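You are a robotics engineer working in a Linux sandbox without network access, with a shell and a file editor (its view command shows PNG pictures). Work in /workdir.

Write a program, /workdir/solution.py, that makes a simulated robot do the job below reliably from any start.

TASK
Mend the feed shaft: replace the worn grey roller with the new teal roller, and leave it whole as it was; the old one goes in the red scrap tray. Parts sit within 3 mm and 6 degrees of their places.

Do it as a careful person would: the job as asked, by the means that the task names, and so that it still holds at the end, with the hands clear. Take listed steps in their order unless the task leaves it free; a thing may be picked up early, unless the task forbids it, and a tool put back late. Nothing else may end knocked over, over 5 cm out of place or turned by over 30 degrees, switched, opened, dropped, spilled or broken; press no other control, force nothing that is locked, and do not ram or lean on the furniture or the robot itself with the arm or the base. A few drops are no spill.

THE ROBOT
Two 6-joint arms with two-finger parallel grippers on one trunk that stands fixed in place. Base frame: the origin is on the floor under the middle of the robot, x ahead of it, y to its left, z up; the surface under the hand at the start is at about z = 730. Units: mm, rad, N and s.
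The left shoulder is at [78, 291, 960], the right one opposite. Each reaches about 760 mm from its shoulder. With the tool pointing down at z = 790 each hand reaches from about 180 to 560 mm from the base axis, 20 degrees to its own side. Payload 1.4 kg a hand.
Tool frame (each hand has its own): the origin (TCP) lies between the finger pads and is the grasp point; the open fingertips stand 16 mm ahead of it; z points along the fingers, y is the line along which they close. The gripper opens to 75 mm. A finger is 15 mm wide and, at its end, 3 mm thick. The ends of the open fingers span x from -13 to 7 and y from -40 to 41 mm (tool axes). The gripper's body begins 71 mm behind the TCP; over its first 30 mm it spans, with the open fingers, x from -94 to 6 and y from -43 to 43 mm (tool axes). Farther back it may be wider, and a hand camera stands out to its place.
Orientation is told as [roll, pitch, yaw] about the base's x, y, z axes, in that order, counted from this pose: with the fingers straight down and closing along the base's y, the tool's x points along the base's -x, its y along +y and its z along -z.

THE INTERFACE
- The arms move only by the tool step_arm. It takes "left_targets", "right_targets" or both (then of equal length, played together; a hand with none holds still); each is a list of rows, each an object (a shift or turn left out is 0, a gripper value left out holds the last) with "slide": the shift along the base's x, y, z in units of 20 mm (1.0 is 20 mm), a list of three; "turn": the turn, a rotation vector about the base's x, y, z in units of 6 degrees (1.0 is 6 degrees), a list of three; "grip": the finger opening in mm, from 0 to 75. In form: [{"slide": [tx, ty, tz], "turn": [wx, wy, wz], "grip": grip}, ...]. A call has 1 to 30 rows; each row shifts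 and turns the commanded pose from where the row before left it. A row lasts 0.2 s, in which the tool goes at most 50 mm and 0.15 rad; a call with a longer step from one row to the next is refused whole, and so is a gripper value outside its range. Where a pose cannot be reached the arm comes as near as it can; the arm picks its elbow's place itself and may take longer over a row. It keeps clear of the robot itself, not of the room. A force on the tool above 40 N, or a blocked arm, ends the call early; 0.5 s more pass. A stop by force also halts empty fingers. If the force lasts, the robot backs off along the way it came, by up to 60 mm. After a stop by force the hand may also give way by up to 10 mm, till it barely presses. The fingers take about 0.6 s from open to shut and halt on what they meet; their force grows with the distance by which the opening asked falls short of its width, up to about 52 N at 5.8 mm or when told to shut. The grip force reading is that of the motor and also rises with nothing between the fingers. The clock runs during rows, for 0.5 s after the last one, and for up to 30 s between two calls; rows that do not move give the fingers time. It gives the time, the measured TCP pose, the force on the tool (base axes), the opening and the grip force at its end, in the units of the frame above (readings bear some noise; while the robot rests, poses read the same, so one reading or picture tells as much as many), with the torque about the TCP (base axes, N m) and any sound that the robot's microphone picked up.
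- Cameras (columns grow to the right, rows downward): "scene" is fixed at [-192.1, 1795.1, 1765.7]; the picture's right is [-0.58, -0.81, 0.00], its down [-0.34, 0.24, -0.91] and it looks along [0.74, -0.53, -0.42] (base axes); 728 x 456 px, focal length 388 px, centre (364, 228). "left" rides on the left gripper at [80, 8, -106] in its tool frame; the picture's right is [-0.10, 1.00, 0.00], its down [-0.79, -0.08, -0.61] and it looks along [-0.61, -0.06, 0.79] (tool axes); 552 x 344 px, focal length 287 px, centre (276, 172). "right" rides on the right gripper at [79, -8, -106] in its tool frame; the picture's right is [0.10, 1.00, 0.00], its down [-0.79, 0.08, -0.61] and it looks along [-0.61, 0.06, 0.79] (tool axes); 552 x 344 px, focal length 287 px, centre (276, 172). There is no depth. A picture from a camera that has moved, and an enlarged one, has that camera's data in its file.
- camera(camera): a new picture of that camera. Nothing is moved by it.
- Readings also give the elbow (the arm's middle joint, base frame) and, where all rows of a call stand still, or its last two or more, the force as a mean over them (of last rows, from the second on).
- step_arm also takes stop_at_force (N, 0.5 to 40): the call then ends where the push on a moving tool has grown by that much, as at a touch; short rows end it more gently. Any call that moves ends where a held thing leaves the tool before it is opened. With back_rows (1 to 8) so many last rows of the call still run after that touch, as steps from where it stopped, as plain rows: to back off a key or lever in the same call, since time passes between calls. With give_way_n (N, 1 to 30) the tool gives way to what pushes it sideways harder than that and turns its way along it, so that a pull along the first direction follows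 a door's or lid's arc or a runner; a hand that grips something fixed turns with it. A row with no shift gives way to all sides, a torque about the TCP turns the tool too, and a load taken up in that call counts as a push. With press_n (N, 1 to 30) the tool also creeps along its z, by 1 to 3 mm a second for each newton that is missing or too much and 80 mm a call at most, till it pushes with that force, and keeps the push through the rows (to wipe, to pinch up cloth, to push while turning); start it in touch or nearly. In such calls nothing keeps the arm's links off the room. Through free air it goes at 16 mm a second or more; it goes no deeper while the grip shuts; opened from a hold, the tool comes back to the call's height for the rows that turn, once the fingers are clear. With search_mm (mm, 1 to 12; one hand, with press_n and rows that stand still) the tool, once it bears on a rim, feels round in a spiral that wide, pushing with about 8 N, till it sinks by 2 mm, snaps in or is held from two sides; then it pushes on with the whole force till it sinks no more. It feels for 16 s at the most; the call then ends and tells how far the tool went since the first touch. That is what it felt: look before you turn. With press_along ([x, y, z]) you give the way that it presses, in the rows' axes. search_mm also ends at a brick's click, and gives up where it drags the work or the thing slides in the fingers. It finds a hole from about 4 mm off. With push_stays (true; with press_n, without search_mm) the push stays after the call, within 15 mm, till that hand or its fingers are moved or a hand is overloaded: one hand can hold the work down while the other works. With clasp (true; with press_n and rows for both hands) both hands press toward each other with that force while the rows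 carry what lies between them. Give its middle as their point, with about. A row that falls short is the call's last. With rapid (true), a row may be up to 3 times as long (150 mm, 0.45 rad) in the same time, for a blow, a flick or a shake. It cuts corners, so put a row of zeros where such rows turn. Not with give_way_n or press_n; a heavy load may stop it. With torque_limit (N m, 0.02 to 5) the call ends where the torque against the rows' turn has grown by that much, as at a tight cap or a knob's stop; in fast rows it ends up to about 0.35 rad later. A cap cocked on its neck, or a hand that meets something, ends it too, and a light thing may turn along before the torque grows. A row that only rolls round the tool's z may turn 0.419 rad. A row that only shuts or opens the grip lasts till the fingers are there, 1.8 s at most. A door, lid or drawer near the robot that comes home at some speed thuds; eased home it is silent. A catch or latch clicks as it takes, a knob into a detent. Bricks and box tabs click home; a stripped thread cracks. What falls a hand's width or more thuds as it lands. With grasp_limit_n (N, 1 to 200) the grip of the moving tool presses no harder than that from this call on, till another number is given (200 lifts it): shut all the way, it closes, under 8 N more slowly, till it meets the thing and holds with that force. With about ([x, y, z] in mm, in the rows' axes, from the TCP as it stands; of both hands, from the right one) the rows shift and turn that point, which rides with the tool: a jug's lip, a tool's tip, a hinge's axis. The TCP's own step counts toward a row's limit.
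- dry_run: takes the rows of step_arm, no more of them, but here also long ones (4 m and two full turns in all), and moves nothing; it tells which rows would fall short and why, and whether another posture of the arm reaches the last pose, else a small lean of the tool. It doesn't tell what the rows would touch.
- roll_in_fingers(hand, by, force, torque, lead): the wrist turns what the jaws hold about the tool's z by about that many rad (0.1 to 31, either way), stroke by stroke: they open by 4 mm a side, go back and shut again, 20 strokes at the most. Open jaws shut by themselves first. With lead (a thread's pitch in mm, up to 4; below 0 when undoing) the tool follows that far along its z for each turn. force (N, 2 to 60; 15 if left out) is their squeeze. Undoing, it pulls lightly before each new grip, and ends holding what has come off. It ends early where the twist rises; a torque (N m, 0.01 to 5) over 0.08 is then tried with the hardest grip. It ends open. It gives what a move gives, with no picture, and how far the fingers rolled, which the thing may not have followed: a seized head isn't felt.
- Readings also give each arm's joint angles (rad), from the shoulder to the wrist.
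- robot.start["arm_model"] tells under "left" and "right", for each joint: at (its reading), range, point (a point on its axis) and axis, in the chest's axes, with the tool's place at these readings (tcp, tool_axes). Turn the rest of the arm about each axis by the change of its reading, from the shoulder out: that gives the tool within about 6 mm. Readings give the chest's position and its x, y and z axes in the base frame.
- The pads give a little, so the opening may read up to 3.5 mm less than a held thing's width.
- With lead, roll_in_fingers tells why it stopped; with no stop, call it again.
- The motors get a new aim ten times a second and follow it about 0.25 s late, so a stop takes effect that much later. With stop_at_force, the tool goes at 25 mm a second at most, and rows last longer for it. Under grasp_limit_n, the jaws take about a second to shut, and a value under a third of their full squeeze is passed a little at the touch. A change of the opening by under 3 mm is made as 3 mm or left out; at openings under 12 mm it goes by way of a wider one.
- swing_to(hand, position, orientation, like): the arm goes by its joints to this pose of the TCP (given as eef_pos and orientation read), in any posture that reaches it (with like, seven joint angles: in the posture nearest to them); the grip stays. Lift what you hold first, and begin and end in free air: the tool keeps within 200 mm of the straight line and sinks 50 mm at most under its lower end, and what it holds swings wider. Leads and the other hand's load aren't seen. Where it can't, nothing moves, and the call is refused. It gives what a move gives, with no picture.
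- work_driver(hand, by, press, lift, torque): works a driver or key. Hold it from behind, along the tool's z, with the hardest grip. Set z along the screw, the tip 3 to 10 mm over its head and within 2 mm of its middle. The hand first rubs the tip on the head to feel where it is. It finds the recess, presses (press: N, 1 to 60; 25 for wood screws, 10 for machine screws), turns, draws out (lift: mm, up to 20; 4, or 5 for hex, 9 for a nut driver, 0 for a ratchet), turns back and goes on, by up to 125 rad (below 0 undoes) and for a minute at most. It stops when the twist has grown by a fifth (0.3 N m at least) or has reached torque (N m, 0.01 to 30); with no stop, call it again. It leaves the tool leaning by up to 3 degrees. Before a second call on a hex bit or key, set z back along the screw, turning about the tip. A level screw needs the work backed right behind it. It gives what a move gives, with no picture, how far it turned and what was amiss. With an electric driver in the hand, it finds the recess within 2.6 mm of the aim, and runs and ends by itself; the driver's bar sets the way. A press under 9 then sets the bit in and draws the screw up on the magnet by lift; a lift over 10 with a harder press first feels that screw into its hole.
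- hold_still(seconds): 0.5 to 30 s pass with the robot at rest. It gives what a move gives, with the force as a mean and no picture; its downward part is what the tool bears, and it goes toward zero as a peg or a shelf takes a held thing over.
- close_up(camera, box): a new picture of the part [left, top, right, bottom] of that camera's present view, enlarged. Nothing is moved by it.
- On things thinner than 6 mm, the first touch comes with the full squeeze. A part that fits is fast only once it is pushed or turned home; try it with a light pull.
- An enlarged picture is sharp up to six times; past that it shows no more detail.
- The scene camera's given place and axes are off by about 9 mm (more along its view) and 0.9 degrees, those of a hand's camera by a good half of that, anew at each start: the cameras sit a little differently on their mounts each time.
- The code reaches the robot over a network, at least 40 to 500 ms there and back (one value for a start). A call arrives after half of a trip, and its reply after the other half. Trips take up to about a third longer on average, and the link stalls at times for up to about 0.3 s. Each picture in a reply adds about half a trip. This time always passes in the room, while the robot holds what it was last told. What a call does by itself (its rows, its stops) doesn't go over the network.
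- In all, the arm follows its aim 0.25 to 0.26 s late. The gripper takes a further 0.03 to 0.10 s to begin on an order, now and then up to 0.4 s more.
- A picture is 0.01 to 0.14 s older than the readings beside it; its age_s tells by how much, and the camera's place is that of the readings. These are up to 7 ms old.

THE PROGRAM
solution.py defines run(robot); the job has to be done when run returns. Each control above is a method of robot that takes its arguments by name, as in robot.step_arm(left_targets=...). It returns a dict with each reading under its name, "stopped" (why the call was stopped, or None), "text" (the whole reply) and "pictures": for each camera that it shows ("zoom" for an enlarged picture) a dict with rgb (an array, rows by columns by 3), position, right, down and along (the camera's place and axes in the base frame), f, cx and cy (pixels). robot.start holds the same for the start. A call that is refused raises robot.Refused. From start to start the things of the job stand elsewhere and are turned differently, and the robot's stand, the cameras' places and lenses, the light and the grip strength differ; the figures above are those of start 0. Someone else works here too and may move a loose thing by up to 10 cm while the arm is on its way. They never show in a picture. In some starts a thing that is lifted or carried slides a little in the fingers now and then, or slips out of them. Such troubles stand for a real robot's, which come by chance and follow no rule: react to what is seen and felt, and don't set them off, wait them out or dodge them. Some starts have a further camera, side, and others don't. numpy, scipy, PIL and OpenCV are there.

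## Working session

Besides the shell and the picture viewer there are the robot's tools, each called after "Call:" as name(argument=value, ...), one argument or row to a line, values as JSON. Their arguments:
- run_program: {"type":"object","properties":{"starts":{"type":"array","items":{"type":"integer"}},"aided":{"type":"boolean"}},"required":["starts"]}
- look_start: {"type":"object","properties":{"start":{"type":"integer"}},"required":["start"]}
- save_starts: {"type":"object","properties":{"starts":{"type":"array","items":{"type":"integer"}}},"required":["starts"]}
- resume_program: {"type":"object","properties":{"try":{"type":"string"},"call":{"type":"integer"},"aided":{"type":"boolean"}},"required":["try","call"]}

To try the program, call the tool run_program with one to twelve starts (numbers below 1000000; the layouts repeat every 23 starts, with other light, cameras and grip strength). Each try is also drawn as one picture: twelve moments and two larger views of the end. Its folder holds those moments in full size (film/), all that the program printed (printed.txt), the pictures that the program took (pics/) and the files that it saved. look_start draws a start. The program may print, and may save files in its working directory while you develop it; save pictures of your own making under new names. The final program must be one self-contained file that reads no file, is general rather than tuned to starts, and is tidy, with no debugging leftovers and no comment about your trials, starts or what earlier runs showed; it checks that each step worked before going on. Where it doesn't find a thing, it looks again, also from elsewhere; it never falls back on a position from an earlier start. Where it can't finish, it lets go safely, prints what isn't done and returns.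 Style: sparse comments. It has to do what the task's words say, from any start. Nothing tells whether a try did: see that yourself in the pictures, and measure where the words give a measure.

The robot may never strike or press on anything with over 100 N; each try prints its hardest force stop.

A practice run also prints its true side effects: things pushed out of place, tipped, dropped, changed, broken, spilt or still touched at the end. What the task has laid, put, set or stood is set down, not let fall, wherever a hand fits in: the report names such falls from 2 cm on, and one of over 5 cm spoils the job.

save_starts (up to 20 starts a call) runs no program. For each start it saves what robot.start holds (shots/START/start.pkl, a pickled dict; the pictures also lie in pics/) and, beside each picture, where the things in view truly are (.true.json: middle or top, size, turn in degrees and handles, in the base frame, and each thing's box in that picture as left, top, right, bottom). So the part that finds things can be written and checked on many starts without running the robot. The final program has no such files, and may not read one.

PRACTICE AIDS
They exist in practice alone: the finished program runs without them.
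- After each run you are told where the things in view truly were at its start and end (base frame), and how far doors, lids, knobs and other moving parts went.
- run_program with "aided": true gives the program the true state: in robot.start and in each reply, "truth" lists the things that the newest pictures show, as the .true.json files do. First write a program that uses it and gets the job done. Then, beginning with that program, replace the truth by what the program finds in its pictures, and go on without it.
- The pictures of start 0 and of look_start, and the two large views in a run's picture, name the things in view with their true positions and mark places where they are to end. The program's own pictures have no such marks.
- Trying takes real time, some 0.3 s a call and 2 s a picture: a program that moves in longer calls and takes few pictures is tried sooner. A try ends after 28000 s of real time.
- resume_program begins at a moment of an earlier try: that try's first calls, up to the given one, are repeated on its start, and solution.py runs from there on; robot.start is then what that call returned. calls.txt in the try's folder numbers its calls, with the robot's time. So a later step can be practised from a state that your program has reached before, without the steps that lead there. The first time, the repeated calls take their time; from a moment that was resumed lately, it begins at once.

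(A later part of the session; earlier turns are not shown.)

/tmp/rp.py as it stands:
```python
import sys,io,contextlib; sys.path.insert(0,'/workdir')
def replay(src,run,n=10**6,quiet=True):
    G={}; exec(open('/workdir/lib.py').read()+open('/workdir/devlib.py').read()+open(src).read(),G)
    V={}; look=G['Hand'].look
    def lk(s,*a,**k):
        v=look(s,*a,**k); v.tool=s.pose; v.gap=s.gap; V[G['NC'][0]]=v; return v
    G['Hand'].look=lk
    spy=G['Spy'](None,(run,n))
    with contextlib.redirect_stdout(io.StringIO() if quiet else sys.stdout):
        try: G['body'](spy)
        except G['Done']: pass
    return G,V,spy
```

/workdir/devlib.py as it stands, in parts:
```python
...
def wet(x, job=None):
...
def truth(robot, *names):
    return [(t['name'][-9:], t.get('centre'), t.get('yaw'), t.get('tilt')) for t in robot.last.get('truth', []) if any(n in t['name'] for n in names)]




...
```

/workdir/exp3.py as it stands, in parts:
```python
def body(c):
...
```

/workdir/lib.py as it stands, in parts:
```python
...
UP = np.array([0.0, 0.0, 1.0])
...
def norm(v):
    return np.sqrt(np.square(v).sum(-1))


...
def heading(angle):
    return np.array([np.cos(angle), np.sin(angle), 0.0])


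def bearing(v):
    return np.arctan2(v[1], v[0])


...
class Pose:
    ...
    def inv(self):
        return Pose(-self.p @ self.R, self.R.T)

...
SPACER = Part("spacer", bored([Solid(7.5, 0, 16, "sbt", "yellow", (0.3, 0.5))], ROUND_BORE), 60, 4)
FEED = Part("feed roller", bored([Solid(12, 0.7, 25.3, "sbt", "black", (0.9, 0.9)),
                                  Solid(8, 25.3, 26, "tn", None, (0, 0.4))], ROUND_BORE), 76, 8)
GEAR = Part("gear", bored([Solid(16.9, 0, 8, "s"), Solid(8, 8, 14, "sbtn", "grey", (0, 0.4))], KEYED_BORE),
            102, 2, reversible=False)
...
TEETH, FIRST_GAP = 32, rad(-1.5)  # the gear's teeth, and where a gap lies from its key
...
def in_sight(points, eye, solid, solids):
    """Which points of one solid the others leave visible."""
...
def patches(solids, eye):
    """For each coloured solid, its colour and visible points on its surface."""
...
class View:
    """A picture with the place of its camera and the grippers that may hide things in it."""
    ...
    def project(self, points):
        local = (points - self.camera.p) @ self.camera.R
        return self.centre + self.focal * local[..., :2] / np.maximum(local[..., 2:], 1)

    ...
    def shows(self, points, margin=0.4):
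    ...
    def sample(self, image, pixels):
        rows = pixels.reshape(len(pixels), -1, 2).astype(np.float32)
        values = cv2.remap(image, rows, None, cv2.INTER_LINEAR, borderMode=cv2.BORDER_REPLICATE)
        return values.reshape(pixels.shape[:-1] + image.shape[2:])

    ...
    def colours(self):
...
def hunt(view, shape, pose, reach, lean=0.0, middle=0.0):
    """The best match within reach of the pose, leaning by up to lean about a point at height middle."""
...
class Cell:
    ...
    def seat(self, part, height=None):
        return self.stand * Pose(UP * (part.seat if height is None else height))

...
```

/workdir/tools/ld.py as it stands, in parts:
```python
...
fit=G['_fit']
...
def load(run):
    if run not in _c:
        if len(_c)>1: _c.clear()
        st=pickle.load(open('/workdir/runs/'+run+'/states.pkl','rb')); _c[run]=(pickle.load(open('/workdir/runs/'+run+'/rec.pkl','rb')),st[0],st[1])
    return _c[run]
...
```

```bash
cd /workdir && sed -n 250,439p src/c_sight.py; cat /tmp/ld.py; cat /tmp/ed.py; cat devlib.py | head -150; cat exp_main.py
```

```text
def likely_places(views, part, cells, weights, count=5):
    """The cells of a level grid, 3 mm apart, where the views agree that something like the part lies."""
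    maps = []
    for view in views:
        seen = view.shows(cells, margin=7)
        coloured = cv2.erode(view.colours[part.colour], np.ones((5, 5) if part.colour == "grey" else (1, 1)))
        signs = seen * view.sample(view.oddness * coloured, view.project(cells))
        maps.append(np.ma.array(cv2.GaussianBlur(signs, (0, 0), part.body.radius / 6), mask=~seen))
    maps = np.ma.array(maps)
    scores = (np.ma.median(maps, 0) * np.minimum(maps.count(0) / 3, 1)).filled(0) * weights
    places = []
    while len(places) < count and scores.max() > 0.02:
        places.append(cells.reshape(-1, 3)[scores.argmax()])
        scores[norm(cells - places[-1]) < 32] = 0
    return places


def blob(view, colour, point):
    """The pixels of the patch of a colour that best combines size and nearness to a point."""
    mask = cv2.morphologyEx(view.colours[colour], cv2.MORPH_OPEN, np.ones((3, 3), np.uint8))
    count, labels, stats, centres = cv2.connectedComponentsWithStats(mask)
    if count < 2:
        return None
    away = norm(centres[1:] - view.project(point)) * view.grain(point)
    return np.argwhere(labels == 1 + np.argmax(stats[1:, cv2.CC_STAT_AREA] / (1 + (away / 30) ** 2)))[:, ::-1]


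def poses_by_silhouette(views, part, centre, count=8):
    """Poses, upright or not, whose silhouettes agree best with the part's coloured patches."""
    corners = corners_of([part.body]) - part.middle
    leans = [spin(UP * 0)] + [spin(heading(way) * lean) for lean in rad(np.arange(10, 91, 10))
                              for way in rad(np.arange(0, 360, 15))]
    turns = [spin(UP * yaw) for yaw in rad(np.arange(0, 360, 15 if part.flatted else 360))]
    axes = np.array([lean @ turn for lean in leans for turn in turns])
    ways = np.array([heading(angle)[:2] for angle in rad(np.arange(0, 360, 15))])
    for _ in range(2):
        misses, slopes = [], []
        for view in views:
            pixels = blob(view, part.colour, centre)
            if pixels is None:
                return []
            drawn = view.project(corners @ axes.transpose(0, 2, 1) + centre)
            misses.append(((pixels @ ways.T).max(0) - (drawn @ ways.T).max(1)) * view.grain(centre))
            slopes.append(ways @ (view.project(centre + np.eye(3)) - view.project(centre)).T * view.grain(centre))
        miss, slope = np.hstack(misses), np.vstack(slopes)
        centres = centre + miss @ np.linalg.pinv(slope).T
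        order = np.argsort(np.abs(miss - (centres - centre) @ slope.T).mean(1))
        centre = centres[order[0]]
    chosen = []
    for index in order[:400]:
        if all(np.trace(axes[index].T @ axes[other]) < 2.85 for other in chosen):
            chosen.append(index)
    return [Pose(centres[index], axes[index]) * Pose(-part.middle) for index in chosen[:count]]


def agree(views, part, poses, lean):
    """Fits one pose to several views, each of which has placed the part a little differently."""
    middles = np.array([fit([view], part.solids, pose, (6, 3, 0.02, 0.1)).pose(part.middle)
                        for view, pose in zip(views, poses)])
    rays = unit(middles - [view.camera.p for view in views])
    across = np.eye(3) - rays[:, :, None] * rays[:, None]
    middle = np.linalg.solve(across.sum(0) + 0.01 * np.eye(3),
                             np.einsum("nij,nj->i", across, middles) + 0.01 * middles.mean(0))
    misses = np.einsum("nij,nj->ni", across, middle - middles)
    views = [view.shifted(miss) for view, miss in zip(views, misses)]
    found = fit(views, part.solids, Pose(middle, poses[0].R) * Pose(-part.middle), (3, 3, lean, 0.15))
    shares = [colour_share(view, part.solids, found.pose)[0] for view in views]
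    return found if norm(misses).max() < 5 and np.mean(shares) > 0.45 else None


def cross_check(eye, side_view, part, pose):
    """Corrects how far a part is from the eye that saw it by the bearing that a second camera has on it."""
    ray = unit(pose(part.middle) - eye)
    shifts, body = grid((7, 0.5), (4, 0.5)) @ [ray, UP], [part.body._replace(edges=part.body.edges + "b")]
    best = pose + shifts[np.argmax(match(side_view, body, pose, shifts) - (norm(shifts) / 25) ** 2)]
    seen = fit([side_view], body, best, (0.5, 0.5, 0.001, 0.001), (3, 2.5)).pose.p
    across = np.cross(seen - side_view.camera.p, UP)
    pose += ray * ((seen - pose.p) @ across) / (ray @ across)
    return pose + UP * (seen - pose.p) / 2


def recognise(views, part, point):
    """The pose of a part that lies near a point in any way, or None."""
    guesses = []
    for axes in part.rests():
        poses = [hunt(view, part.solids, Pose(point, axes) * Pose(-part.middle), 20) for view in views]
        guesses.append((sum(match(view, part.solids, pose)[0] for view, pose in zip(views, poses)), poses))
    fits = [(agree(views, part, poses, 0.003), 0.25) for _, poses in sorted(guesses, key=lambda g: -g[0])[:8]]
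    if part.colour != "grey":
        for pose in poses_by_silhouette(views, part, point):
            found = agree(views, part, [hunt(view, part.solids, pose, 3) for view in views], 0.15)
            fits.append((found, 0.33 if found and 0.19 < abs(found.pose.axis[2]) < 0.98 else 0.45))
    fits = [(found.count * (found.quality - doubt), found.pose)
            for found, doubt in fits if found and found.quality > 0.42]
    return part.levelled(max(fits, key=lambda item: item[0])[1]) if fits else None


def best_turn(views, solids, poses):
    """The turn about its axis that best fits a keyed thing, given its pose in each view."""
    return max(rad(np.arange(0, 360, 5)),
               key=lambda turn: sum(match(view, solids, pose.turned(turn))[0] for view, pose in zip(views, poses)))


def key_turn(view, pose):
    """How far the gear is turned from a pose, going by the straight side of its dark bore."""
    cells = (grid((6, 0.1), (6, 0.1), (0, 1)) + (GEAR.length - 0.5) * UP).reshape(121, 121, 3)
    shade = view.sample(view.smooth, view.project(pose(cells))).mean(-1)
    labels = cv2.connectedComponents(np.uint8(shade <= np.percentile(shade, [15, 70]) @ [0.6, 0.4]))[1]
    bore = cells[labels == labels[60, 60]]

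    def flatness(turn):
        extents = (bore - bore.mean(0)) @ heading(turn)
        return np.exp(4 * extents - 5 * extents.max()).sum()

    return max(rad(np.arange(360)), key=flatness)


def tooth_phase(view, pose):
    """How far the gear is turned from a pose, within half a tooth."""
    angles = np.arange(20 * TEETH) * np.pi / (10 * TEETH)
    ring = np.array([16 * heading(angle) + GEAR.body.high * UP for angle in angles])
    seen = view.shows(pose(ring)) & in_sight(ring, pose.inv(view.camera.p), GEAR.body, GEAR.solids)
    shade = np.log(view.sample(view.smooth, view.project(pose(ring))).mean(-1) + 10)
    contrast = (np.roll(shade, 10) - shade) * (seen & np.roll(seen, 10))
    wave = np.mean(contrast * np.exp(1j * TEETH * (angles - FIRST_GAP)))
    return np.angle(wave) / TEETH if abs(wave) > 0.05 else 0.0


def inside(mask):
    """How many cells deep each cell lies in a mask; negative outside it."""
    depths = [cv2.distanceTransform(np.uint8(side), cv2.DIST_L2, 5) for side in (np.pad(mask, 1), ~np.pad(mask, 1))]
    return (depths[0] - depths[1])[1:-1, 1:-1].clip(-1000)


class TableMap:
    """Where there is bare table, and where the wooden board lies."""
    REACH, STEP = (360, 520), 4
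    WOOD = (0.16, -0.27)  # its red and blue against green, relative to the table's

    def __init__(self, views, stand):
        self.centre = stand.p
        cells = self.cells()
        apart = norm(cells - stand.p)
        looks, bare, wood = np.zeros([3, *apart.shape])
        for view in views:
            steep = unit(cells - view.camera.p)[..., 2] < -0.3
            seen = view.shows(cells, margin=4) & (apart > 62) & steep
            pixels = view.project(cells)
            colour = view.sample(view.smooth, pixels)
            tint = np.log((colour[..., ::2] + 12) / (colour[..., 1:2] + 12))
            sample = tint[seen & (apart < 220) & (norm(tint) < 0.2)]
            if len(sample) > 200:
                tint -= np.median(sample, 0)
                looks += seen
                bare += seen & (norm(tint) < 0.15) & (view.sample(view.texture, pixels) < 140)
                washed_out = (colour[..., 0] > 225) & (tint[..., 0] > -0.05) & (tint[..., 1] < -0.15)
                wood += seen & ((norm(tint - self.WOOD) < 0.1) | washed_out)
        labels = cv2.connectedComponents(np.uint8((bare > 0.6 * looks) | (apart <= 70)), connectivity=4)[1]
        self.room = self.STEP * inside(labels == labels[self.index(stand.p)])
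        self.board = self.STEP * inside(self.board_in(wood > 0.5 * looks))
        self.foreign, self.inland = self.sort_out()

    def cells(self):
        cells = grid(*[(reach, self.STEP) for reach in self.REACH], (0, 1)) + self.centre
        return cells.reshape(2 * self.REACH[0] // self.STEP + 1, -1, 3)

    def board_in(self, mask):
        """The mask's biggest patch with its gaps filled, if it is about as big as the board."""
        mask = cv2.morphologyEx(np.uint8(mask), cv2.MORPH_OPEN, np.ones((4, 4), np.uint8))
        contours, filled = cv2.findContours(mask, cv2.RETR_EXTERNAL, cv2.CHAIN_APPROX_SIMPLE)[0], 0 * mask
        for patch in sorted(contours, key=cv2.contourArea)[-1:]:
            if 10000 < cv2.contourArea(cv2.convexHull(patch)) * self.STEP ** 2 < 42000:
                cv2.fillConvexPoly(filled, cv2.convexHull(patch), 1)
        return filled > 0

    def index(self, points):
        index = np.clip((points - self.centre)[..., :2] + self.REACH, 0, 2 * np.array(self.REACH)) / self.STEP
        return tuple(np.moveaxis(np.round(index).astype(int), -1, 0))

    def at(self, points):
        """How far points lie inside the bare table and inside the board."""
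        index = self.index(points)
        return self.room[index], self.board[index]

    def sort_out(self):
        """Which cells hold something other than table or board, and how far each is from the table's near edge."""
        cells = self.cells()
        beyond = np.max([self.at(cells * share) for share in np.linspace(0.4, 0.97, 20)], (0, 1)) > 8
        neither = (self.room < 4) & (self.board < -24)
        return neither & beyond, self.STEP * inside(~neither | beyond)
import sys,pickle,numpy as np,cv2
sys.path.insert(0,'/workdir'); import rp
G=rp.namespace(); globals().update({k:v for k,v in G.items() if not k.startswith('__')})
fit=G['_fit']
_c={}
def load(run):
    if run not in _c:
        if len(_c)>1: _c.clear()
        st=pickle.load(open('/workdir/runs/'+run+'/states.pkl','rb')); _c[run]=(pickle.load(open('/workdir/runs/'+run+'/rec.pkl','rb')),st[0],st[1])
    return _c[run]
def views_at(run,call,k=0):
    log,states,fits=load(run); n,vs,shape,pose,q,share=[f for f in fits if f[0]==call][k]
    return [View(rp.picture(G,log,c),wet(cam),list(b)) for c,cam,b in vs],wet(shape),wet(pose)
def job_at(run,n):
    log,states,fits=load(run); n=max(k for k in states if k<=n)
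    class R: start=Spy.thaw(None,log[0][2]); Refused=KeyError; mark=staticmethod(lambda:None)
    c=Job(R)
    for o,d in zip((c,c.left,c.right),states[n]): o.__dict__.update({k:v for k,v in wet(d,c).items() if k!='squeeze'})
    return c
def view_of(run,call):
    log=load(run)[0]; c=job_at(run,call); h=getattr(c,log[call][1]['camera'])
    return h.view(h.framed(rp.picture(G,log,call)))
import re
RUNS=['042_start%d'%s for s in (4,6,7,8,11,14,15,16,17,19,32,41)]
def events(run,name):
    return [(int(m.group(1)),l.strip()) for l in open('/workdir/runs/'+run+'/printed.txt') if (m:=re.match(r'\[(\d+)\] +'+name+r'\b',l))]
def replayer(run,n):
    """job in its state after call n, whose picture calls return the following recorded pictures"""
    log=load(run)[0]; c=job_at(run,n); pos=[n]
    def nxt(**k):
        pos[0]+=1
        while log[pos[0]][0]=='step_arm': pos[0]+=1
        return {'pictures':{list(log[pos[0]][2]['pictures'])[0]:rp.picture(G,log,pos[0])}}
    class R: camera=close_up=staticmethod(nxt); mark=staticmethod(lambda:None)
    for h in c.hands:
        h.robot=R; h.note([r for nm,k,r in log[:n+1] if nm=='step_arm'][-1])
    R.job=c; G['FITS'].clear(); G['QUIET'][0]=True
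    return c
def label(im,t,x=1):
    m=int(im.shape[1]*(1-x)/2); im=im[:,m:im.shape[1]-m].copy(); cv2.putText(im,t,(3,14),0,.5,(0,255,255)); return im
def last_fit(k=-1):
    n,vs,shape,r=G['FITS'][k]; return vs,shape,r
def edit(path, *pairs):
    path='/workdir/'+path; s=open(path).read()
    for a,b in pairs:
        assert s.count(a)==1,(path,a,s.count(a)); s=s.replace(a,b)
    open(path,'w').write(s)
def between(path,a,b,new):
    path='/workdir/'+path; s=open(path).read(); i=s.index(a); j=s.index(b,i) if b else len(s); open(path,'w').write(s[:i]+new+s[j:])
import pickle, time
np.set_printoptions(precision=2, suppress=True, linewidth=200)


def overlay(view, shape, pose, s=1, reach=2.5):
    im = cv2.resize((255 * (view.rgb[..., ::-1] / 255.) ** .7).astype('u1'), None, fx=s, fy=s, interpolation=cv2.INTER_CUBIC)
    P, T, _ = seen_edges(view, shape, pose, 3 * view.grain(pose.p))
    if len(P):
        q, n, w = view.edges(pose(P), T @ pose.R.T, reach); u = view.project(pose(P)); e = ((u - q) * n).sum(1)
        for a, b, c in zip(u, e, w):
            cv2.circle(im, tuple(np.round((a + .5) * s - .5).astype(int).tolist()), 1 if s > 1 else 0, (0, 255, 0) if abs(b) < 1 and c > .3 else (0, 0, 255), -1)
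    return im


def sheet(ims, out, cols=3):
    h = max(i.shape[0] for i in ims); w = max(i.shape[1] for i in ims)
    M = np.zeros(((len(ims) + cols - 1) // cols * h, cols * w, 3), 'u1')
    for k, i in enumerate(ims):
        M[k // cols * h:k // cols * h + i.shape[0], k % cols * w:k % cols * w + i.shape[1]] = i
    cv2.imwrite(out, M)


def ps(p):
    return '%s tilt %s%s yaw %.0f' % (p.p.round(1), np.degrees(p.axis[:2]).round(1), '' if p.axis[2] > .9 else ' z%.2f' % p.axis[2], np.degrees(p.yaw))


NC, MOST = [0], [560]


class Done(BaseException):
    pass


PARTS = dict(WORN=WORN, NEW=NEW, SPACER=SPACER, FEED=FEED, GEAR=GEAR, CAP=CAP)


def dry(x):
    t = type(x).__name__
    if t == 'Pose': return ('@P', x.p, x.R)
    if t == 'Part': return ('@T', x.name)
    if t == 'Hand': return ('@H', x.side)
    if t == 'Solid': return ('@O', tuple(x))
    if t == 'TableMap': return ('@M', x.__dict__)
    if t == 'Shot': return ('@S', dry(list(x._replace(picture=dict(x.picture, rgb=None)))))
    if t == 'dict': return {dry(k): dry(v) for k, v in x.items()}
    if t in ('list', 'tuple', 'set'): return type(x)(dry(v) for v in x)
    return x


def wet(x, job=None):
    if type(x) is tuple and x and isinstance(x[0], str) and x[0][:1] == '@':
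        if x[0] == '@P': return Pose(*x[1:])
        if x[0] == '@T': return next(p for p in PARTS.values() if p.name == x[1])
        if x[0] == '@H': return getattr(job, x[1])
        if x[0] == '@O': return Solid(*x[1])
        if x[0] == '@M': m = TableMap.__new__(TableMap); m.__dict__.update(x[1]); return m
        if x[0] == '@S':
            s = Shot(*wet(x[1])); s.picture['rgb'] = np.zeros((344, 552, 3), 'u1'); return s
    if type(x) is dict: return {wet(k, job): wet(v, job) for k, v in x.items()}
    if type(x) in (list, tuple, set): return type(x)(wet(v, job) for v in x)
    return x


def state_of(c):
    return [dry({k: v for k, v in o.__dict__.items() if k not in ('robot', 'arm')}) for o in (c, c.left, c.right)]


class Spy:
    """Records every reply and state. past=(run, n): starts from that run's state after call n; robot None: replays the rest."""
    def __init__(s, robot, past=None):
        s.robot, s.states, s.past = robot, {}, []
        s.Refused = getattr(robot, 'Refused', KeyError)
        if past:
            old = pickle.load(open('/workdir/' + past[0] + '/rec.pkl', 'rb')); n = past[1]
            s.log = old[:n + 1]; s.start = s.thaw(old[0][2]); NC[0] = n
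            if robot is None: s.past = old[n + 1:]
            s.job = c = Job(s); s.last = s.thaw(old[n][2])
            if n:
                s.states = {k: v for k, v in pickle.load(open('/workdir/' + past[0] + '/states.pkl', 'rb'))[0].items() if k <= n}
                for o, d in zip((c, c.left, c.right), s.states[n]): o.__dict__.update(wet(d, c))
                c.left.sounds = c.right.sounds = c.sounds
        else:
            s.last = s.start = robot.start; s.log = [('start', {}, s.freeze(s.start))]; NC[0] = 0
            s.job = Job(s)

    def freeze(s, r):
        return dict(r, pictures={k: dict(p, rgb=cv2.imencode('.png', p['rgb'])[1].tobytes()) for k, p in r.get('pictures', {}).items()})

    def thaw(s, r):
        return dict(r, pictures={k: dict(p, rgb=cv2.imdecode(np.frombuffer(p['rgb'], 'u1'), 1)) for k, p in r.get('pictures', {}).items()})

    def mark(s):
        s.states[NC[0]] = state_of(s.job)

    def save(s):
        pickle.dump(s.log, open('rec.pkl', 'wb'))
        pickle.dump((s.states, [(n, [(v, dry(c), b) for v, c, b in vs], dry(shape), dry(r.pose), r.quality, r.share)
                                for n, vs, shape, r in FITS if not callable(shape)]), open('states.pkl', 'wb'))

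    def __getattr__(s, name):
        def call(**kw):
            while s.past and name in ('camera', 'close_up') and s.past[0][0] == 'step_arm':
                s.log.append(s.past.pop(0)); NC[0] += 1; print('  (replay skips a move)')
            if s.past and name == 'step_arm' and s.past[0][0] != name:
                print('  (replay drops a move)'); return s.thaw([x for x in s.log if x[0] == name][-1][2])
            if s.past:
                item = s.past.pop(0); r = s.thaw(item[2])
            elif s.robot is None or NC[0] > MOST[0]:
                raise Done()
            else:
                r = getattr(s.robot, name)(**kw); item = (name, kw, s.freeze(r))
            s.log.append(item); NC[0] += 1; s.last = r
            for p in r.get('pictures', {}).values(): p['call'] = NC[0]
            ex = [l for l in r['text'].split('\n') if l and not l.startswith(('left_', 'right_', 'time_s', 'chest', 'left joints', 'right joints', 'head pan', 'stops so far'))]
            if name not in ('camera', 'close_up') and (ex or r['stopped']):
                print('  !', NC[0], str(r['stopped'])[:18] if 'as was asked' in str(r['stopped']) else ' | '.join(ex).replace('; the commanded pose is now the measured one', '')[:220], [e for e in ex if 'heard' in e] if 'as was asked' in str(r['stopped']) else '')
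            return r
        return call


def marking(cls, *names):
    for name in names:
        def wrapped(s, *a, _f=getattr(cls, name), **k):
            try: return _f(s, *a, **k)
            finally: (s if isinstance(s, Hand) else s.left).robot.mark()
        setattr(cls, name, wrapped)


marking(Hand, 'move', 'grip', 'close_on', 'feel_down', 'shoot')
_view_init = View.__init__


def view_init(s, picture, *a):
    _view_init(s, picture, *a); s.call = picture.get('call')


View.__init__ = view_init


def recorded(body, past=None):
    def run(robot):
        import sys
        spy = Spy(robot, past); t = time.process_time(); old = sys.stdout
        if robot is not None: sys.stdout = open('log.txt', 'w', buffering=1)
        try:
            body(spy.job)
        except (Done, Trouble) as e:
            import traceback; say('END', repr(e), [f.name for f in traceback.extract_tb(e.__traceback__) if f.name != 'wrapped'][2:])
        finally:
            spy.save(); say('cpu %.0f MB %d' % (time.process_time() - t, __import__('resource').getrusage(0).ru_maxrss / 1024))
trace(Job, 'pick', 'set_down', 'take_off', 'scrap', 'put_on', 'press_on_top', 'press_by_sides', 'true_up', 'reach_for', 'push_cap', 'find', 'recover', 'check', enter=True)
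trace(Job, 'see_load', 'sight', 'inspect', 'sight_stand', 'gauge', 'pull_cap', 'hold_stand', 'find_tray', 'seated', 'survey', 'find_stand', 'threaded', 'watch')
trace(Hand, 'touch_down', 'close_on', 'feel_down'); trace(Job, 'ease_on')
MOST[0] = 700


def body(c):
    c.work(); c.finish(); say('undone', list(c.left_undone()), 'setbacks', c.setbacks)


run = recorded(body)
```

```bash
cd /workdir && cat /tmp/pl.sh; sed -n 150,260p devlib.py; grep -n "Setback\|find_stand\|seated\|true_up\|recover" runs/055_start68/printed.txt | cut -c1-200 | head -60
```

```text
#!/bin/bash
# pl.sh RUN from to
grep -vE '^  ! [0-9]+ stops so far[^|]*$' /workdir/runs/$1/printed.txt | sed -E 's/ *\| stops so far: [0-9]+, the hardest at [0-9]+ N//; s/stops so far: [0-9]+, the hardest at [0-9]+ N \| //; s/  +/ /g' | awk -v a=${2:-0} -v b=${3:-9999} '{ if (match($0,/[0-9]+/) && ($0 ~ /^\[/ || $0 ~ /^ !/)) n=substr($0,RSTART,RLENGTH)+0; if (n>=a && n<=b) print }' | cut -c1-170
            spy.save(); say('cpu %.0f MB %d' % (time.process_time() - t, __import__('resource').getrusage(0).ru_maxrss / 1024))
            if sys.stdout is not old:
                sys.stdout.close(); sys.stdout = old; print(*[l[:110] for l in open('log.txt').read().split('\n') if 'Setback' in l or 'undone' in l or 'END' in l][-5:], sep='\n')
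    return run


QUIET = [False]


def say(*a):
    if not QUIET[0]: print('[%d]' % NC[0], *a)


def truth(robot, *names):
    return [(t['name'][-9:], t.get('centre'), t.get('yaw'), t.get('tilt')) for t in robot.last.get('truth', []) if any(n in t['name'] for n in names)]




def show(x):
    if isinstance(x, Pose): return '<' + ps(x) + '>'
    if isinstance(x, Hand): return x.side[0].upper()
    if isinstance(x, Part): return x.name.split()[-2 if 'roller' in x.name else -1]
    if isinstance(x, Grasp): return 'G(yaw %.0f pitch %.0f)' % (np.degrees(facing(x.tool)), np.degrees(np.arccos(-x.tool.axis[2])))
    if isinstance(x, float): return '%.1f' % x
    if isinstance(x, (View, list, tuple)): return type(x).__name__
    return str(x)


FITS = []


def trace(cls, *names, enter=False):
    for name in names:
        def wrapped(s, *a, _f=getattr(cls, name), _n=name, **k):
            if enter: s.left.robot.mark(); say(_n, *map(show, a))
            n = len(FITS); r = _f(s, *a, **k)
            (s if isinstance(s, Hand) else s.left).robot.mark()
            h = next((x for x in (s,) + a if isinstance(x, Hand)), None)
            part = next((x for x in a if isinstance(x, Part)), None)
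            if _n in ('gauge', 'feel_down', 'ease_on'): c = h.robot.job; x = show(c.load_on_stand(h))
            elif _n in ('sight', 'inspect'): x = show(s.places.get(part, a[1] if _n == 'inspect' else None))
            elif _n in ('survey', 'find_stand'): x = '%s %s %d' % (show(s.stand), s.tray, len(s.stack))
            elif _n == 'find_tray': x = s.tray
            elif _n == 'see_load': x = show(h.held.inv)
            else: x = ''
            if not enter: say('  ', _n, '' if r is None or isinstance(r, View) else show(r), x, 'q', np.array([f[3].quality for f in FITS[n:]][-3:]), *(['F', h.force.round(0), 'gap', h.gap] if h else []))
            return r
        setattr(cls, name, wrapped)


_fit = fit


def fit(views, shape, *a, **k):
    r = _fit(views, shape, *a, **k); FITS.append((NC[0], [(v.call, v.camera, list(v.blocks)) for v in views], shape, r)); return r


_flat_turn = Cell.flat_turn


def flat_turn(s, view, roller):
    r = _flat_turn(s, view, roller)
    if roller is NEW: say('   flat_turn %.1f' % np.degrees(r))
    return r


Cell.flat_turn = flat_turn
8:Setback: the new teal roller slipped out of the right hand
9:[40] recover
11:[51]    seated False  q [0.71]
12:[51]    find_stand list <[409.5  20.2 732. ] tilt [ 0.1 -0.1] yaw -76> [276.38 167.87 734.  ] 5 q [0.94 0.89 0.71]
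92:[217]    seated True  q [0.79]
95:Setback: the spacer isn't where it was
96:[221] recover
98:[230]    seated False  q [0.49]
99:[230]    find_stand list <[410.6  20.2 731.8] tilt [ 0.1 -0.2] yaw -89> [275.37 169.24 734.  ] 1 q [1.   0.96 0.49]
125:[283]    seated True  q [0.67]
140:[311]    seated True  q [0.93]
141:[311] true_up
142:[317]    find_stand list <[410.6  20.1 731.9] tilt [ 0.2 -0.2] yaw -89> [275.37 169.24 734.  ] 3 q [0.97 0.95]
159:[347]    seated True  q [0.92]
176:[384]    seated True  q [0.76]
178:[384] true_up
179:[390]    find_stand list <[410.5  20.4 732. ] tilt [ 0.1 -0.2] yaw -89> [275.37 169.24 734.  ] 5 q [0.91 0.87]
```

```bash
cd /workdir && cat /tmp/yt.py; python3 /tmp/yt.py 055_start68; grep -n "Setback" runs/055_start45/printed.txt; ls runs | tail -30; df -h /workdir | tail -1; nproc; free -g
```

```text
"""true yaw of stand / teal / gear from the time the teal is on"""
import pickle,sys,re,numpy as np
for run in sys.argv[1:]:
    log=pickle.load(open('/workdir/runs/'+run+'/rec.pkl','rb')); last={}; out=[]
    ev={}
    for l in open('/workdir/runs/'+run+'/printed.txt'):
        m=re.match(r'\[(\d+)\] (take_off \w+|pick . \w+|put_on|push_cap|press_\w+|check)',l)
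        if m: ev[int(m.group(1))]=m.group(2).replace('take_off ','off-').replace('pick L ','').replace('pick R ','R-')
    stand=None
    for i,(n,kw,r) in enumerate(log):
        T={t['name']:t for t in r.get('truth',[]) if 'centre' in t}
        stand=T.get('feed shaft stand',stand)
        for name,tag in (('feed shaft stand','S'),('new teal roller','t'),('drive gear','g'),('worn grey roller','w')):
            t=T.get(name)
            if t and stand and np.hypot(*(np.array(t['centre'])-stand['centre'])[:2])<6 and t['centre'][2]<(845 if tag!='t' and tag!='w' else 780):
                v=t['yaw'] if tag=='S' else (t['yaw']-s0+180)%360-180
                if tag=='S' and 'S' not in last: s0=v
                if tag=='S': v-=s0
                if abs(last.get(tag,99)-v)>=2 : out.append('%d%s%+d'%(i,tag,v)); last[tag]=v
        if i in ev: out.append('|'+ev[i])
    print(run,' '.join(out))
055_start68 0S+0 0g+0 0w+0 |R-teal |off-cap |off-gear |off-feed |off-spacer |off-grey |R-teal |R-teal |put_on 214t-14 |spacer |R-spacer |spacer |put_on |feed |put_on |gear |put_on |cap |put_on |push_cap |check
132:Setback: the gear isn't where it was
052_start20
052_start21
052_start22
052_start69
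052_start70
052_start72
052_start73
052_start75
052_start76
052_start77
052_start78
052_start79
054_start114
054_start137
054_start22
054_start45
054_start68
054_start91
055_start104
055_start114
055_start137
055_start160
055_start183
055_start20
055_start22
055_start45
055_start68
055_start69
055_start91
055_start97
/dev/vda        252G  8.4G   73G  11% /
2
               total        used        free      shared  buff/cache   available
Mem:               3           0           3           0           0           3
Swap:              0           0           0
```

```bash
cd /workdir && /tmp/pl.sh 055_start68 160 235; echo ------; /tmp/pl.sh 055_start45 283 400
```

```text
[161] scrap L
[162] see_load <[-8.7 -3. 25.4] tilt [31.5 12. ] z-0.81 yaw 21> q [0.58 0.73] F [ 0. 1. -1.] gap 35.0
[164] see_load <[-9. -3.1 25.5] tilt [31.7 11.5] z-0.81 yaw 20> q [0.61 0.73] F [-0. -1. 2.] gap 35.0
 ! 166 stopped in row 20 []
[166] touch_down -0.2 q [] F [ 1. -0. -1.] gap 35.0
[170] find_tray [275.37 169.24 734. ] q [] F [ 2. -0. 0.] gap 54.9
[170] pick R teal G(yaw -184 pitch 77)
[174] sight True <[ 660.9 -172.5 739.8] tilt [ 24.7 -17.4] z0.85 yaw 149> q [0.57] F [-4. -1. 1.] gap 55.5
[178] close_on q [] F [-2. -0. 2.] gap 35.1
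[180] see_load <[ 9.6 -1.3 16.4] tilt [-55.7 4.2] z-0.22 yaw 175> q [0.15 0.16 0.16] F [ 5. 2. -0.] gap 35.1
[180] set_down R <[545.8 -97.3 744.9] tilt [18.8 7.8] yaw -153>
[182] see_load <[ 5.3 -0.4 17.3] tilt [-55.8 3. ] z-0.22 yaw 176> q [0.19 0.17 0.21] F [-1. -0. 2.] gap 35.1
 ! 184 stopped in row 9 ( []
[184] touch_down 0.0 q [] F [ 2. 0. -1.] gap 35.1
[186] find teal
[190] inspect True <[542.3 -96.8 740.1] tilt [0. 0.] yaw -161> q [0.3 0.31 0.22]
[190] pick R teal G(yaw -202 pitch 36)
[193] sight True <[547.2 -96.6 738.6] tilt [-0.1 0. ] yaw -160> q [0.63] F [0. 0. 2.] gap 55.1
[197] close_on q [] F [1. 1. 1.] gap 35.0
[199] see_load <[10.5 -4.3 26.5] tilt [-30.9 12.7] z-0.81 yaw 158> q [0.59 0.6 ] F [-1. 0. -2.] gap 35.0
[199] put_on R
[203] sight_stand q [0.96] F [-0. 0. 2.] gap 74.9
[203] watch True q [0.96] F [-0. 0. 2.] gap 74.9
[205] see_load <[10.9 -4. 26.8] tilt [-30.9 12.6] z-0.81 yaw 158> q [0.33 0.24 0.24] F [-1. -1. 1.] gap 35.0
[208] gauge <[ 0.5 -1.6 132.8] tilt [-0.6 -0.1] yaw 0> q [0.97 0.95 0.9 ] F [ 0. -0. 1.] gap 35.0
[212] gauge <[ 0.9 -0.4 128.6] tilt [-0.3 -0.4] yaw 0> q [0.98 0.97 0.66] F [ 0. -0. 1.] gap 35.0
[213] feel_down <[ 0.1 0.4 95.1] tilt [-0.1 -0.3] yaw 0> q [] F [-2. 0. 1.] gap 35.0
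[213] threaded True q [] F [-2. 0. 1.] gap 35.0
[214] feel_down <[-1.6 0.2 29. ] tilt [ 0.4 -0. ] yaw 0> q [] F [-5. -5. 9.] gap 35.0
[217] sight_stand q [0.67] F [ 3. 1. -1.] gap 54.9
[217] seated True q [0.79]
[217] pick L spacer G(yaw 30 pitch 30)
[221] sight False None q [0.3] F [ 5. -4. 1.] gap 35.0
Setback: the spacer isn't where it was
[221] recover
 ! 222 left hand out of reach, approached as far as the arm can: row 4 (row 4: the arm is stretched; short by 14.0 mm and 0.0 rad) 
[230] seated False q [0.49]
[230] find_stand list <[410.6 20.2 731.8] tilt [ 0.1 -0.2] yaw -89> [275.37 169.24 734. ] 1 q [1. 0.96 0.49]
[230] find spacer
------
[286] find_stand list <[415.2 17.6 730.3] tilt [0.2 0.2] yaw -76> [284.39 163.64 734. ] 3 q [0.99 0.94]
[286] flat_turn 2.2
[286] flat_turn 5.3
[286] pick L gear G(yaw 15 pitch 30)
[289] sight False None q [0.18] F [ 0. -0. 2.] gap 53.8
Setback: the gear isn't where it was
[289] recover
[298] seated True q [0.46]
[298] find_stand list <[415.5 17.6 730.4] tilt [0.2 0.1] yaw -76> [284.39 163.64 734. ] 4 q [0.97 0.94 0.46]
[298] pick L cap G(yaw 20 pitch 30)
[301] sight True <[429.9 113.2 730. ] tilt [-0. 0.] yaw -47> q [0.94] F [ 0. -0. 2.] gap 36.9
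[305] close_on q [] F [ 0. -1. 2.] gap 15.6
[307] see_load <[-6.9 -2.4 20. ] tilt [26.8 9.8] z-0.87 yaw 20> q [1. 1.] F [ 1. -0. -2.] gap 15.6
[307] put_on L
[311] sight_stand q [0.75] F [1. 1. 2.] gap 74.9
[311] watch True q [0.75] F [1. 1. 2.] gap 74.9
[313] see_load <[-6.8 -2.9 19.9] tilt [26.8 9.8] z-0.87 yaw 20> q [1. 1.] F [-0. 2. 0.] gap 15.6
[316] gauge <[ 0.3 1.3 132.9] tilt [-0. -0.1] yaw 0> q [0.73 0.73 0.9 ] F [-0. -0. 1.] gap 15.6
[320] gauge <[ 0.3 -0.2 129. ] tilt [0.2 0. ] yaw 0> q [0.77 0.71 0.93] F [-0. -1. 1.] gap 15.6
[325] ease_on <[ 0.1 0.8 118.3] tilt [-0. 0.1] yaw -0> q [] F [-0. 1. 3.] gap 15.6
[327] gauge <[ -0.4 -0.1 118.9] tilt [-0. 0.1] yaw -0> q [0.74 0.74 0.63] F [-0. 1. 3.] gap 15.6
[327] threaded True q [0.74 0.74 0.63] F [-0. 1. 3.] gap 15.6
[327] push_cap L <[411.2 21.1 866.9] tilt [ 16.4 -23.6] z-0.87 yaw -55> 24
 ! 331 heard: snap 
[336] sight_stand q [0.73] F [ 3. -2. -0.] gap 35.6
[336] seated True q [0.98]
[336] check
[336] true_up
[342] find_stand list <[415.3 18. 730.4] tilt [0.1 0.1] yaw -76> [284.39 163.64 734. ] 5 q [0.82 0.84]
[342] flat_turn 1.4
[342] flat_turn 13.0
[342] reach_for teal
[345] sight_stand q [0.72] F [-1. 0. 1.] gap 55.6
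[360] find_stand list <[415.2 17.9 730.8] tilt [0. 0.1] yaw -76> [284.39 163.64 734. ] 5 q [0.82 0.82]
[360] flat_turn -4.7
[360] flat_turn 11.5
[362] find_tray [283.82 166.8 734. ] q [] F [ 0. -1. 1.] gap 55.4
[375] undone [] setbacks 1
[375] cpu 51 MB 306
```

```bash
cd /workdir && ls runs/*/rec.pkl | awk -F/ '{print $2}' | tr '\n' ' '; cat rp.py | head -60; python3 /tmp/yt.py 055_start45 055_start22 055_start91 055_start114 055_start137 055_start160 055_start183 055_start20 055_start69 055_start97 055_start104 | sed 's/|[a-zA-Z_-]* //g'
```

```text
015_start0 016_start0 017_start0 017_start2 018_start0 018_start2 019_start0 020_start0 021_start0 021_start4 022_start0 023_start0 024_start0 025_start0 026_start0 027_start0 028_start0 029_start0 030_start0 031_start0 032_start1 033_start1 034_start1 035_start1 036_start1 037_start0 037_start2 041_start12 041_start13 041_start18 041_start2 041_start3 042_start11 042_start14 042_start15 042_start16 042_start17 042_start19 042_start32 042_start4 042_start41 042_start6 042_start7 042_start8 043_start23 043_start24 043_start25 043_start26 043_start28 043_start30 043_start33 043_start35 043_start36 044_start31 044_start37 044_start38 044_start39 044_start40 044_start42 044_start46 044_start47 044_start48 044_start49 044_start50 044_start51 045_start31 045_start37 045_start38 045_start46 045_start47 045_start48 045_start49 045_start51 045_start52 045_start53 045_start54 045_start55 046_start37 047_start37 048_start31 048_start37 048_start38 048_start46 048_start47 048_start49 048_start51 048_start54 049_start31 050_start31 050_start37 050_start38 050_start42 050_start47 050_start49 050_start51 050_start54 051_start56 051_start57 051_start58 051_start59 051_start60 051_start61 051_start62 051_start63 051_start64 051_start65 051_start71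 051_start74 054_start114 054_start137 054_start22 054_start45 054_start68 054_start91 055_start104 055_start114 055_start137 055_start160 055_start183 055_start20 055_start22 055_start45 055_start68 055_start69 055_start91 055_start97 """rp.py RUN call[:k,k|:b] ... [cN] [xS] : draws the fits that RUN made at those calls to v/a.png (N columns, crop share S)."""
import sys,pickle,numpy as np
def namespace():
    G={}; exec(open('/workdir/lib.py').read()+'\n'+open('/workdir/devlib.py').read(),G); return G
def picture(G,log,call):
    p=list(log[call][2]['pictures'].values())[0]
    return dict(p,rgb=G['cv2'].imdecode(np.frombuffer(p['rgb'],'u1'),1),call=call)
if __name__=='__main__':
    G=namespace(); run=sys.argv[1]; log=pickle.load(open(run+'/rec.pkl','rb')); fits=pickle.load(open(run+'/states.pkl','rb'))[1]
    cols=next((int(a[1:]) for a in sys.argv[2:] if a[0]=='c'),3); crop=next((float(a[1:]) for a in sys.argv[2:] if a[0]=='x'),1); ims=[]
    for c in [a for a in sys.argv[2:] if a[0].isdigit()]:
        c,_,k=c.partition(':'); fs=[f for f in fits if f[0]==int(c)]
        fs=[max(fs,key=lambda f:f[4])] if k=='b' else [fs[int(x)] for x in k.split(',')] if k else fs
        for n,vs,shape,pose,q,share in fs:
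            shape,pose=G['wet'](shape),G['wet'](pose)
            for call,cam,blocks in vs:
                im=G['overlay'](G['View'](picture(G,log,call),G['wet'](cam),blocks),shape,pose)
                m=int(im.shape[1]*(1-crop)/2); im=im[:,m:im.shape[1]-m].copy()
                G['cv2'].putText(im,'%d q%.2f'%(call,q),(3,14),0,.5,(0,255,255)); ims.append(im)
            print(n,G['ps'](pose),'q %.2f share %.2f'%(q,share))
    G['sheet'](ims,'/workdir/v/a.png',min(cols,len(ims)))
055_start45 0S+0 0g+0 0w+0 104S+2 104g+2 104w+2 218t-177 353t+178
055_start22 0S+0 0g+0 0w+0 214t+178 308t-176 322t+175 |check
055_start91 0S+0 0g+0 0w+0 219t-177 294t+179 |check
055_start114 0S+0 0g+0 0w+0 77g+2 133w+2 227t-178 |check
055_start137 0S+0 0g+0 0w+0 290t-178 412g-2 415t-180 |check
055_start160 0S+0 0g+0 0w+0 162w+9 223t-180 224t+178 341g+2 365t-180 366t-168 366g+14 382t-180 382g+2
055_start183 0S+0 0g+0 0w+0 214t+178 343t-180 431t+175 431g-6 449t-178 449g+3
055_start20 0S+0 0g+0 0w+0 181t+0 |check
055_start69 0S+0 0g+0 0w+0 181t-1 |check
055_start97 0S+0 0g+0 0w+0 195t+0 |check
055_start104 0S+0 0g+0 0w+0 63S+4 63g+3 63w+4 218t+4 308g+5 |check
```

```bash
cd /workdir && cat > /tmp/geardata.py <<'E'
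import sys; sys.path.insert(0,'/tmp')
from ld import *
import glob,os
data=[]
runs=[p.split('/')[-2] for p in sorted(glob.glob('/workdir/runs/0[45]*/rec.pkl'))]
runs=[r for r in runs if r[:3] in ('042','044','045','051','055')]
for run in runs:
    if not os.path.exists('/workdir/runs/'+run+'/states.pkl'): continue
    log,states,fits=load(run)
    T={}; truth={}
    for i,(n,kw,r) in enumerate(log):
        T=dict(T,**{t['name']:t for t in r.get('truth',[]) if 'centre' in t}); truth[i]=T
    seen={}
    for n,vs,shape,pose,q,share in fits:
        shape=wet(shape)
        if len(vs)==1 and shape[0].radius==45 and n>28 and vs[0][0] and log[vs[0][0]][0]=='close_up' and vs[0][0] not in seen:
            seen[vs[0][0]]=1
            call,cam,b=vs[0]
            st=wet(states[max(k for k in states if k<=n)],type('J',(),dict(left='L',right='R')))
            hand=log[call][1]['camera']
            load_=st[1 if hand=='left' else 2].get('load')
            if load_: continue
            pic=log[call][2]['pictures']['zoom']
            data.append(dict(run=run,call=call,pic=pic,cam=cam,blocks=b,pose=pose,q=q,stack=[p.name for p in st[0]['stack']],hand=hand,truth=truth[call],
                 loads=[getattr(st[k].get('load'),'name',None) for k in (1,2)], places=[p.name for p in st[0]['places']]))
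print(len(data)); pickle.dump(data,open('/tmp/standviews.pkl','wb'))
E
time python3 /tmp/geardata.py; ls -la /tmp/standviews.pkl
```

```text
2534
-rw-r--r-- 1 agent agent 670538262 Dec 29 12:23 /tmp/standviews.pkl
real	0m13.985s
user	0m7.604s
sys	0m2.819s
```

```bash
cd /workdir && cat > /tmp/geartest.py <<'E'
import sys; sys.path.insert(0,'/tmp')
from ld import *
D=pickle.load(open('/tmp/standviews.pkl','rb'))
def mk(d):
    p=d['pic']; return View(dict(p,rgb=cv2.imdecode(np.frombuffer(p['rgb'],'u1'),1)),wet(d['cam']),list(d['blocks']))
def wave(view,pose):
    angles = np.arange(20 * TEETH) * np.pi / (10 * TEETH)
    ring = np.array([16 * heading(angle) + GEAR.body.high * UP for angle in angles])
    seen = view.shows(pose(ring)) & in_sight(ring, pose.inv(view.camera.p), GEAR.body, GEAR.solids)
    shade = np.log(view.sample(view.smooth, view.project(pose(ring))).mean(-1) + 10)
    contrast = (np.roll(shade, 10) - shade) * (seen & np.roll(seen, 10))
    return abs(np.mean(contrast * np.exp(1j * TEETH * (angles - FIRST_GAP))))
R=[]
for d in D:
    if not d['stack'] or d['stack'][-1]!='feed roller' or any(d['loads']) : continue
    if d['run']=='055_start45' and d['call']>285: lab=False
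    else: lab='gear' not in d['places']
    view=mk(d); stand=wet(d['pose']); seat=stand*Pose(UP*GEAR.seat)
    solids=[s for s in GEAR.solids if s.edges!='o']
    f=fit([view],solids,hunt(view,solids,seat,2),(0.5,1.5,0.001,0.05))
    ring=np.array([10.3*heading(bearing(view.camera.p-seat.p)+a) for a in np.linspace(-1.5,1.5,9)])
    blk=view.sample(view.colours['black'],view.project(seat(ring))).mean()
    pts=np.array([12*heading(bearing(view.camera.p-seat.p)+a)+8*UP for a in np.linspace(-1,1,9)])
    blk2=view.sample(view.colours['black'],view.project(seat(pts))).mean()
    hub=[p for c,p in patches(solids,seat.inv(view.camera.p))][0]
    blk3=view.sample(view.colours['black'],view.project(seat(hub))).mean()
    R.append((lab,f.quality,wave(view,f.pose),blk,blk2,blk3,d['run'],d['call'],norm(f.pose.p-seat.p)))
for lab in (True,False):
    A=np.array([r[1:6] for r in R if r[0]==lab]); print(lab,len(A)); print(np.percentile(A,[0,2,10,50,90,98,100],axis=0).round(3))
print([r for r in R if r[0] and (r[1]<.55 or r[2]<.05)])
print([r for r in R if not r[0] and (r[1]>.4 or r[2]>.04)])
E
time python3 /tmp/geartest.py | sed 's/np.float[0-9]*//g' | sed -E 's/([0-9]\.[0-9]{3})[0-9]+/\1/g'
```

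```text
True 6
[[0.29 0.01 0.11 0.   0.  ]
 [0.3  0.01 0.13 0.   0.  ]
 [0.32 0.01 0.22 0.   0.  ]
 [0.35 0.01 0.39 0.   0.  ]
 [0.38 0.02 0.5  0.06 0.  ]
 [0.4  0.02 0.54 0.1  0.  ]
 [0.4  0.02 0.56 0.11 0.  ]]
False 234
[[0.   0.   0.   0.   0.  ]
 [0.   0.   0.   0.   0.  ]
 [0.12 0.   0.   0.   0.  ]
 [0.28 0.01 0.22 0.   0.  ]
 [0.4  0.02 0.56 0.22 0.43]
 [0.5  0.02 0.7  0.48 1.  ]
 [0.64 0.03 0.89 1.   1.  ]]
[(True, (0.292), (0.013), (0.555), (0.0), (0.0), '044_start46', 239, (1.308)), (True, (0.344), (0.015), (0.444), (0.0), (0.0), '044_start46', 241, (0.927)), (True, (0.343), (0.013), (0.444), (0.0), (0.0), '044_start46', 286, (1.701)), (True, (0.359), (0.015), (0.333), (0.111), (0.0), '044_start46', 288, (1.360)), (True, (0.4), (0.011), (0.333), (0.0), (0.0), '045_start48', 272, (0.699)), (True, (0.353), (0.011), (0.111), (0.0), (0.0), '045_start48', 274, (1.124))]
[(False, (0.430), (0.012), (0.111), (0.0), (0.363), '042_start15', 255, (3.323)), (False, (0.402), (0.013), (0.0), (0.0), (0.272), '042_start16', 251, (2.431)), (False, (0.538), (0.028), (0.555), (0.0), (0.0), '051_start57', 279, (1.139)), (False, (0.507), (0.013), (0.555), (0.0), (0.090), '051_start57', 297, (1.513)), (False, (0.416), (0.008), (0.0), (0.222), (0.272), '051_start60', 258, (1.471)), (False, (0.410), (0.018), (0.333), (0.0), (0.0), '051_start60', 271, (0.927)), (False, (0.446), (0.017), (0.333), (0.0), (0.272), '051_start61', 93, (2.759)), (False, (0.615), (0.011), (0.111), (0.111), (0.181), '051_start62', 264, (1.351)), (False, (0.636), (0.017), (0.0), (0.111), (0.181), '051_start62', 282, (2.986)), (False, (0.492), (0.018), (0.555), (0.0), (0.0), '051_start63', 280, (3.426)), (False, (0.430), (0.001), (0.444), (0.222), (0.181), '051_start64', 95, (2.389)), (False, (0.431), (0.008), (0.333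), (0.0), (0.0), '051_start64', 256, (1.564)), (False, (0.448), (0.013), (0.333), (0.0), (0.090), '051_start64', 272, (1.882)), (False, (0.642), (0.003), (0.333), (0.111), (0.272), '051_start71', 272, (2.535)), (False, (0.461), (0.017), (0.666), (0.111), (0.0), '055_start160', 287, (1.258)), (False, (0.415), (0.013), (0.222), (0.0), (0.0), '055_start183', 345, (1.928)), (False, (0.446), (0.014), (0.666), (0.111), (0.0), '055_start22', 297, (1.012)), (False, (0.428), (0.005), (0.0), (0.0), (0.272), '055_start22', 302, (1.714)), (False, (0.430), (0.019), (0.222), (0.0), (0.0), '055_start68', 315, (1.002)), (False, (0.444), (0.016), (0.777), (0.111), (0.0), '055_start91', 283, (1.651)), (False, (0.412), (0.021), (0.666), (0.111), (0.0), '055_start91', 299, (0.873))]
real	0m13.967s
user	0m11.203s
sys	0m1.938s
```

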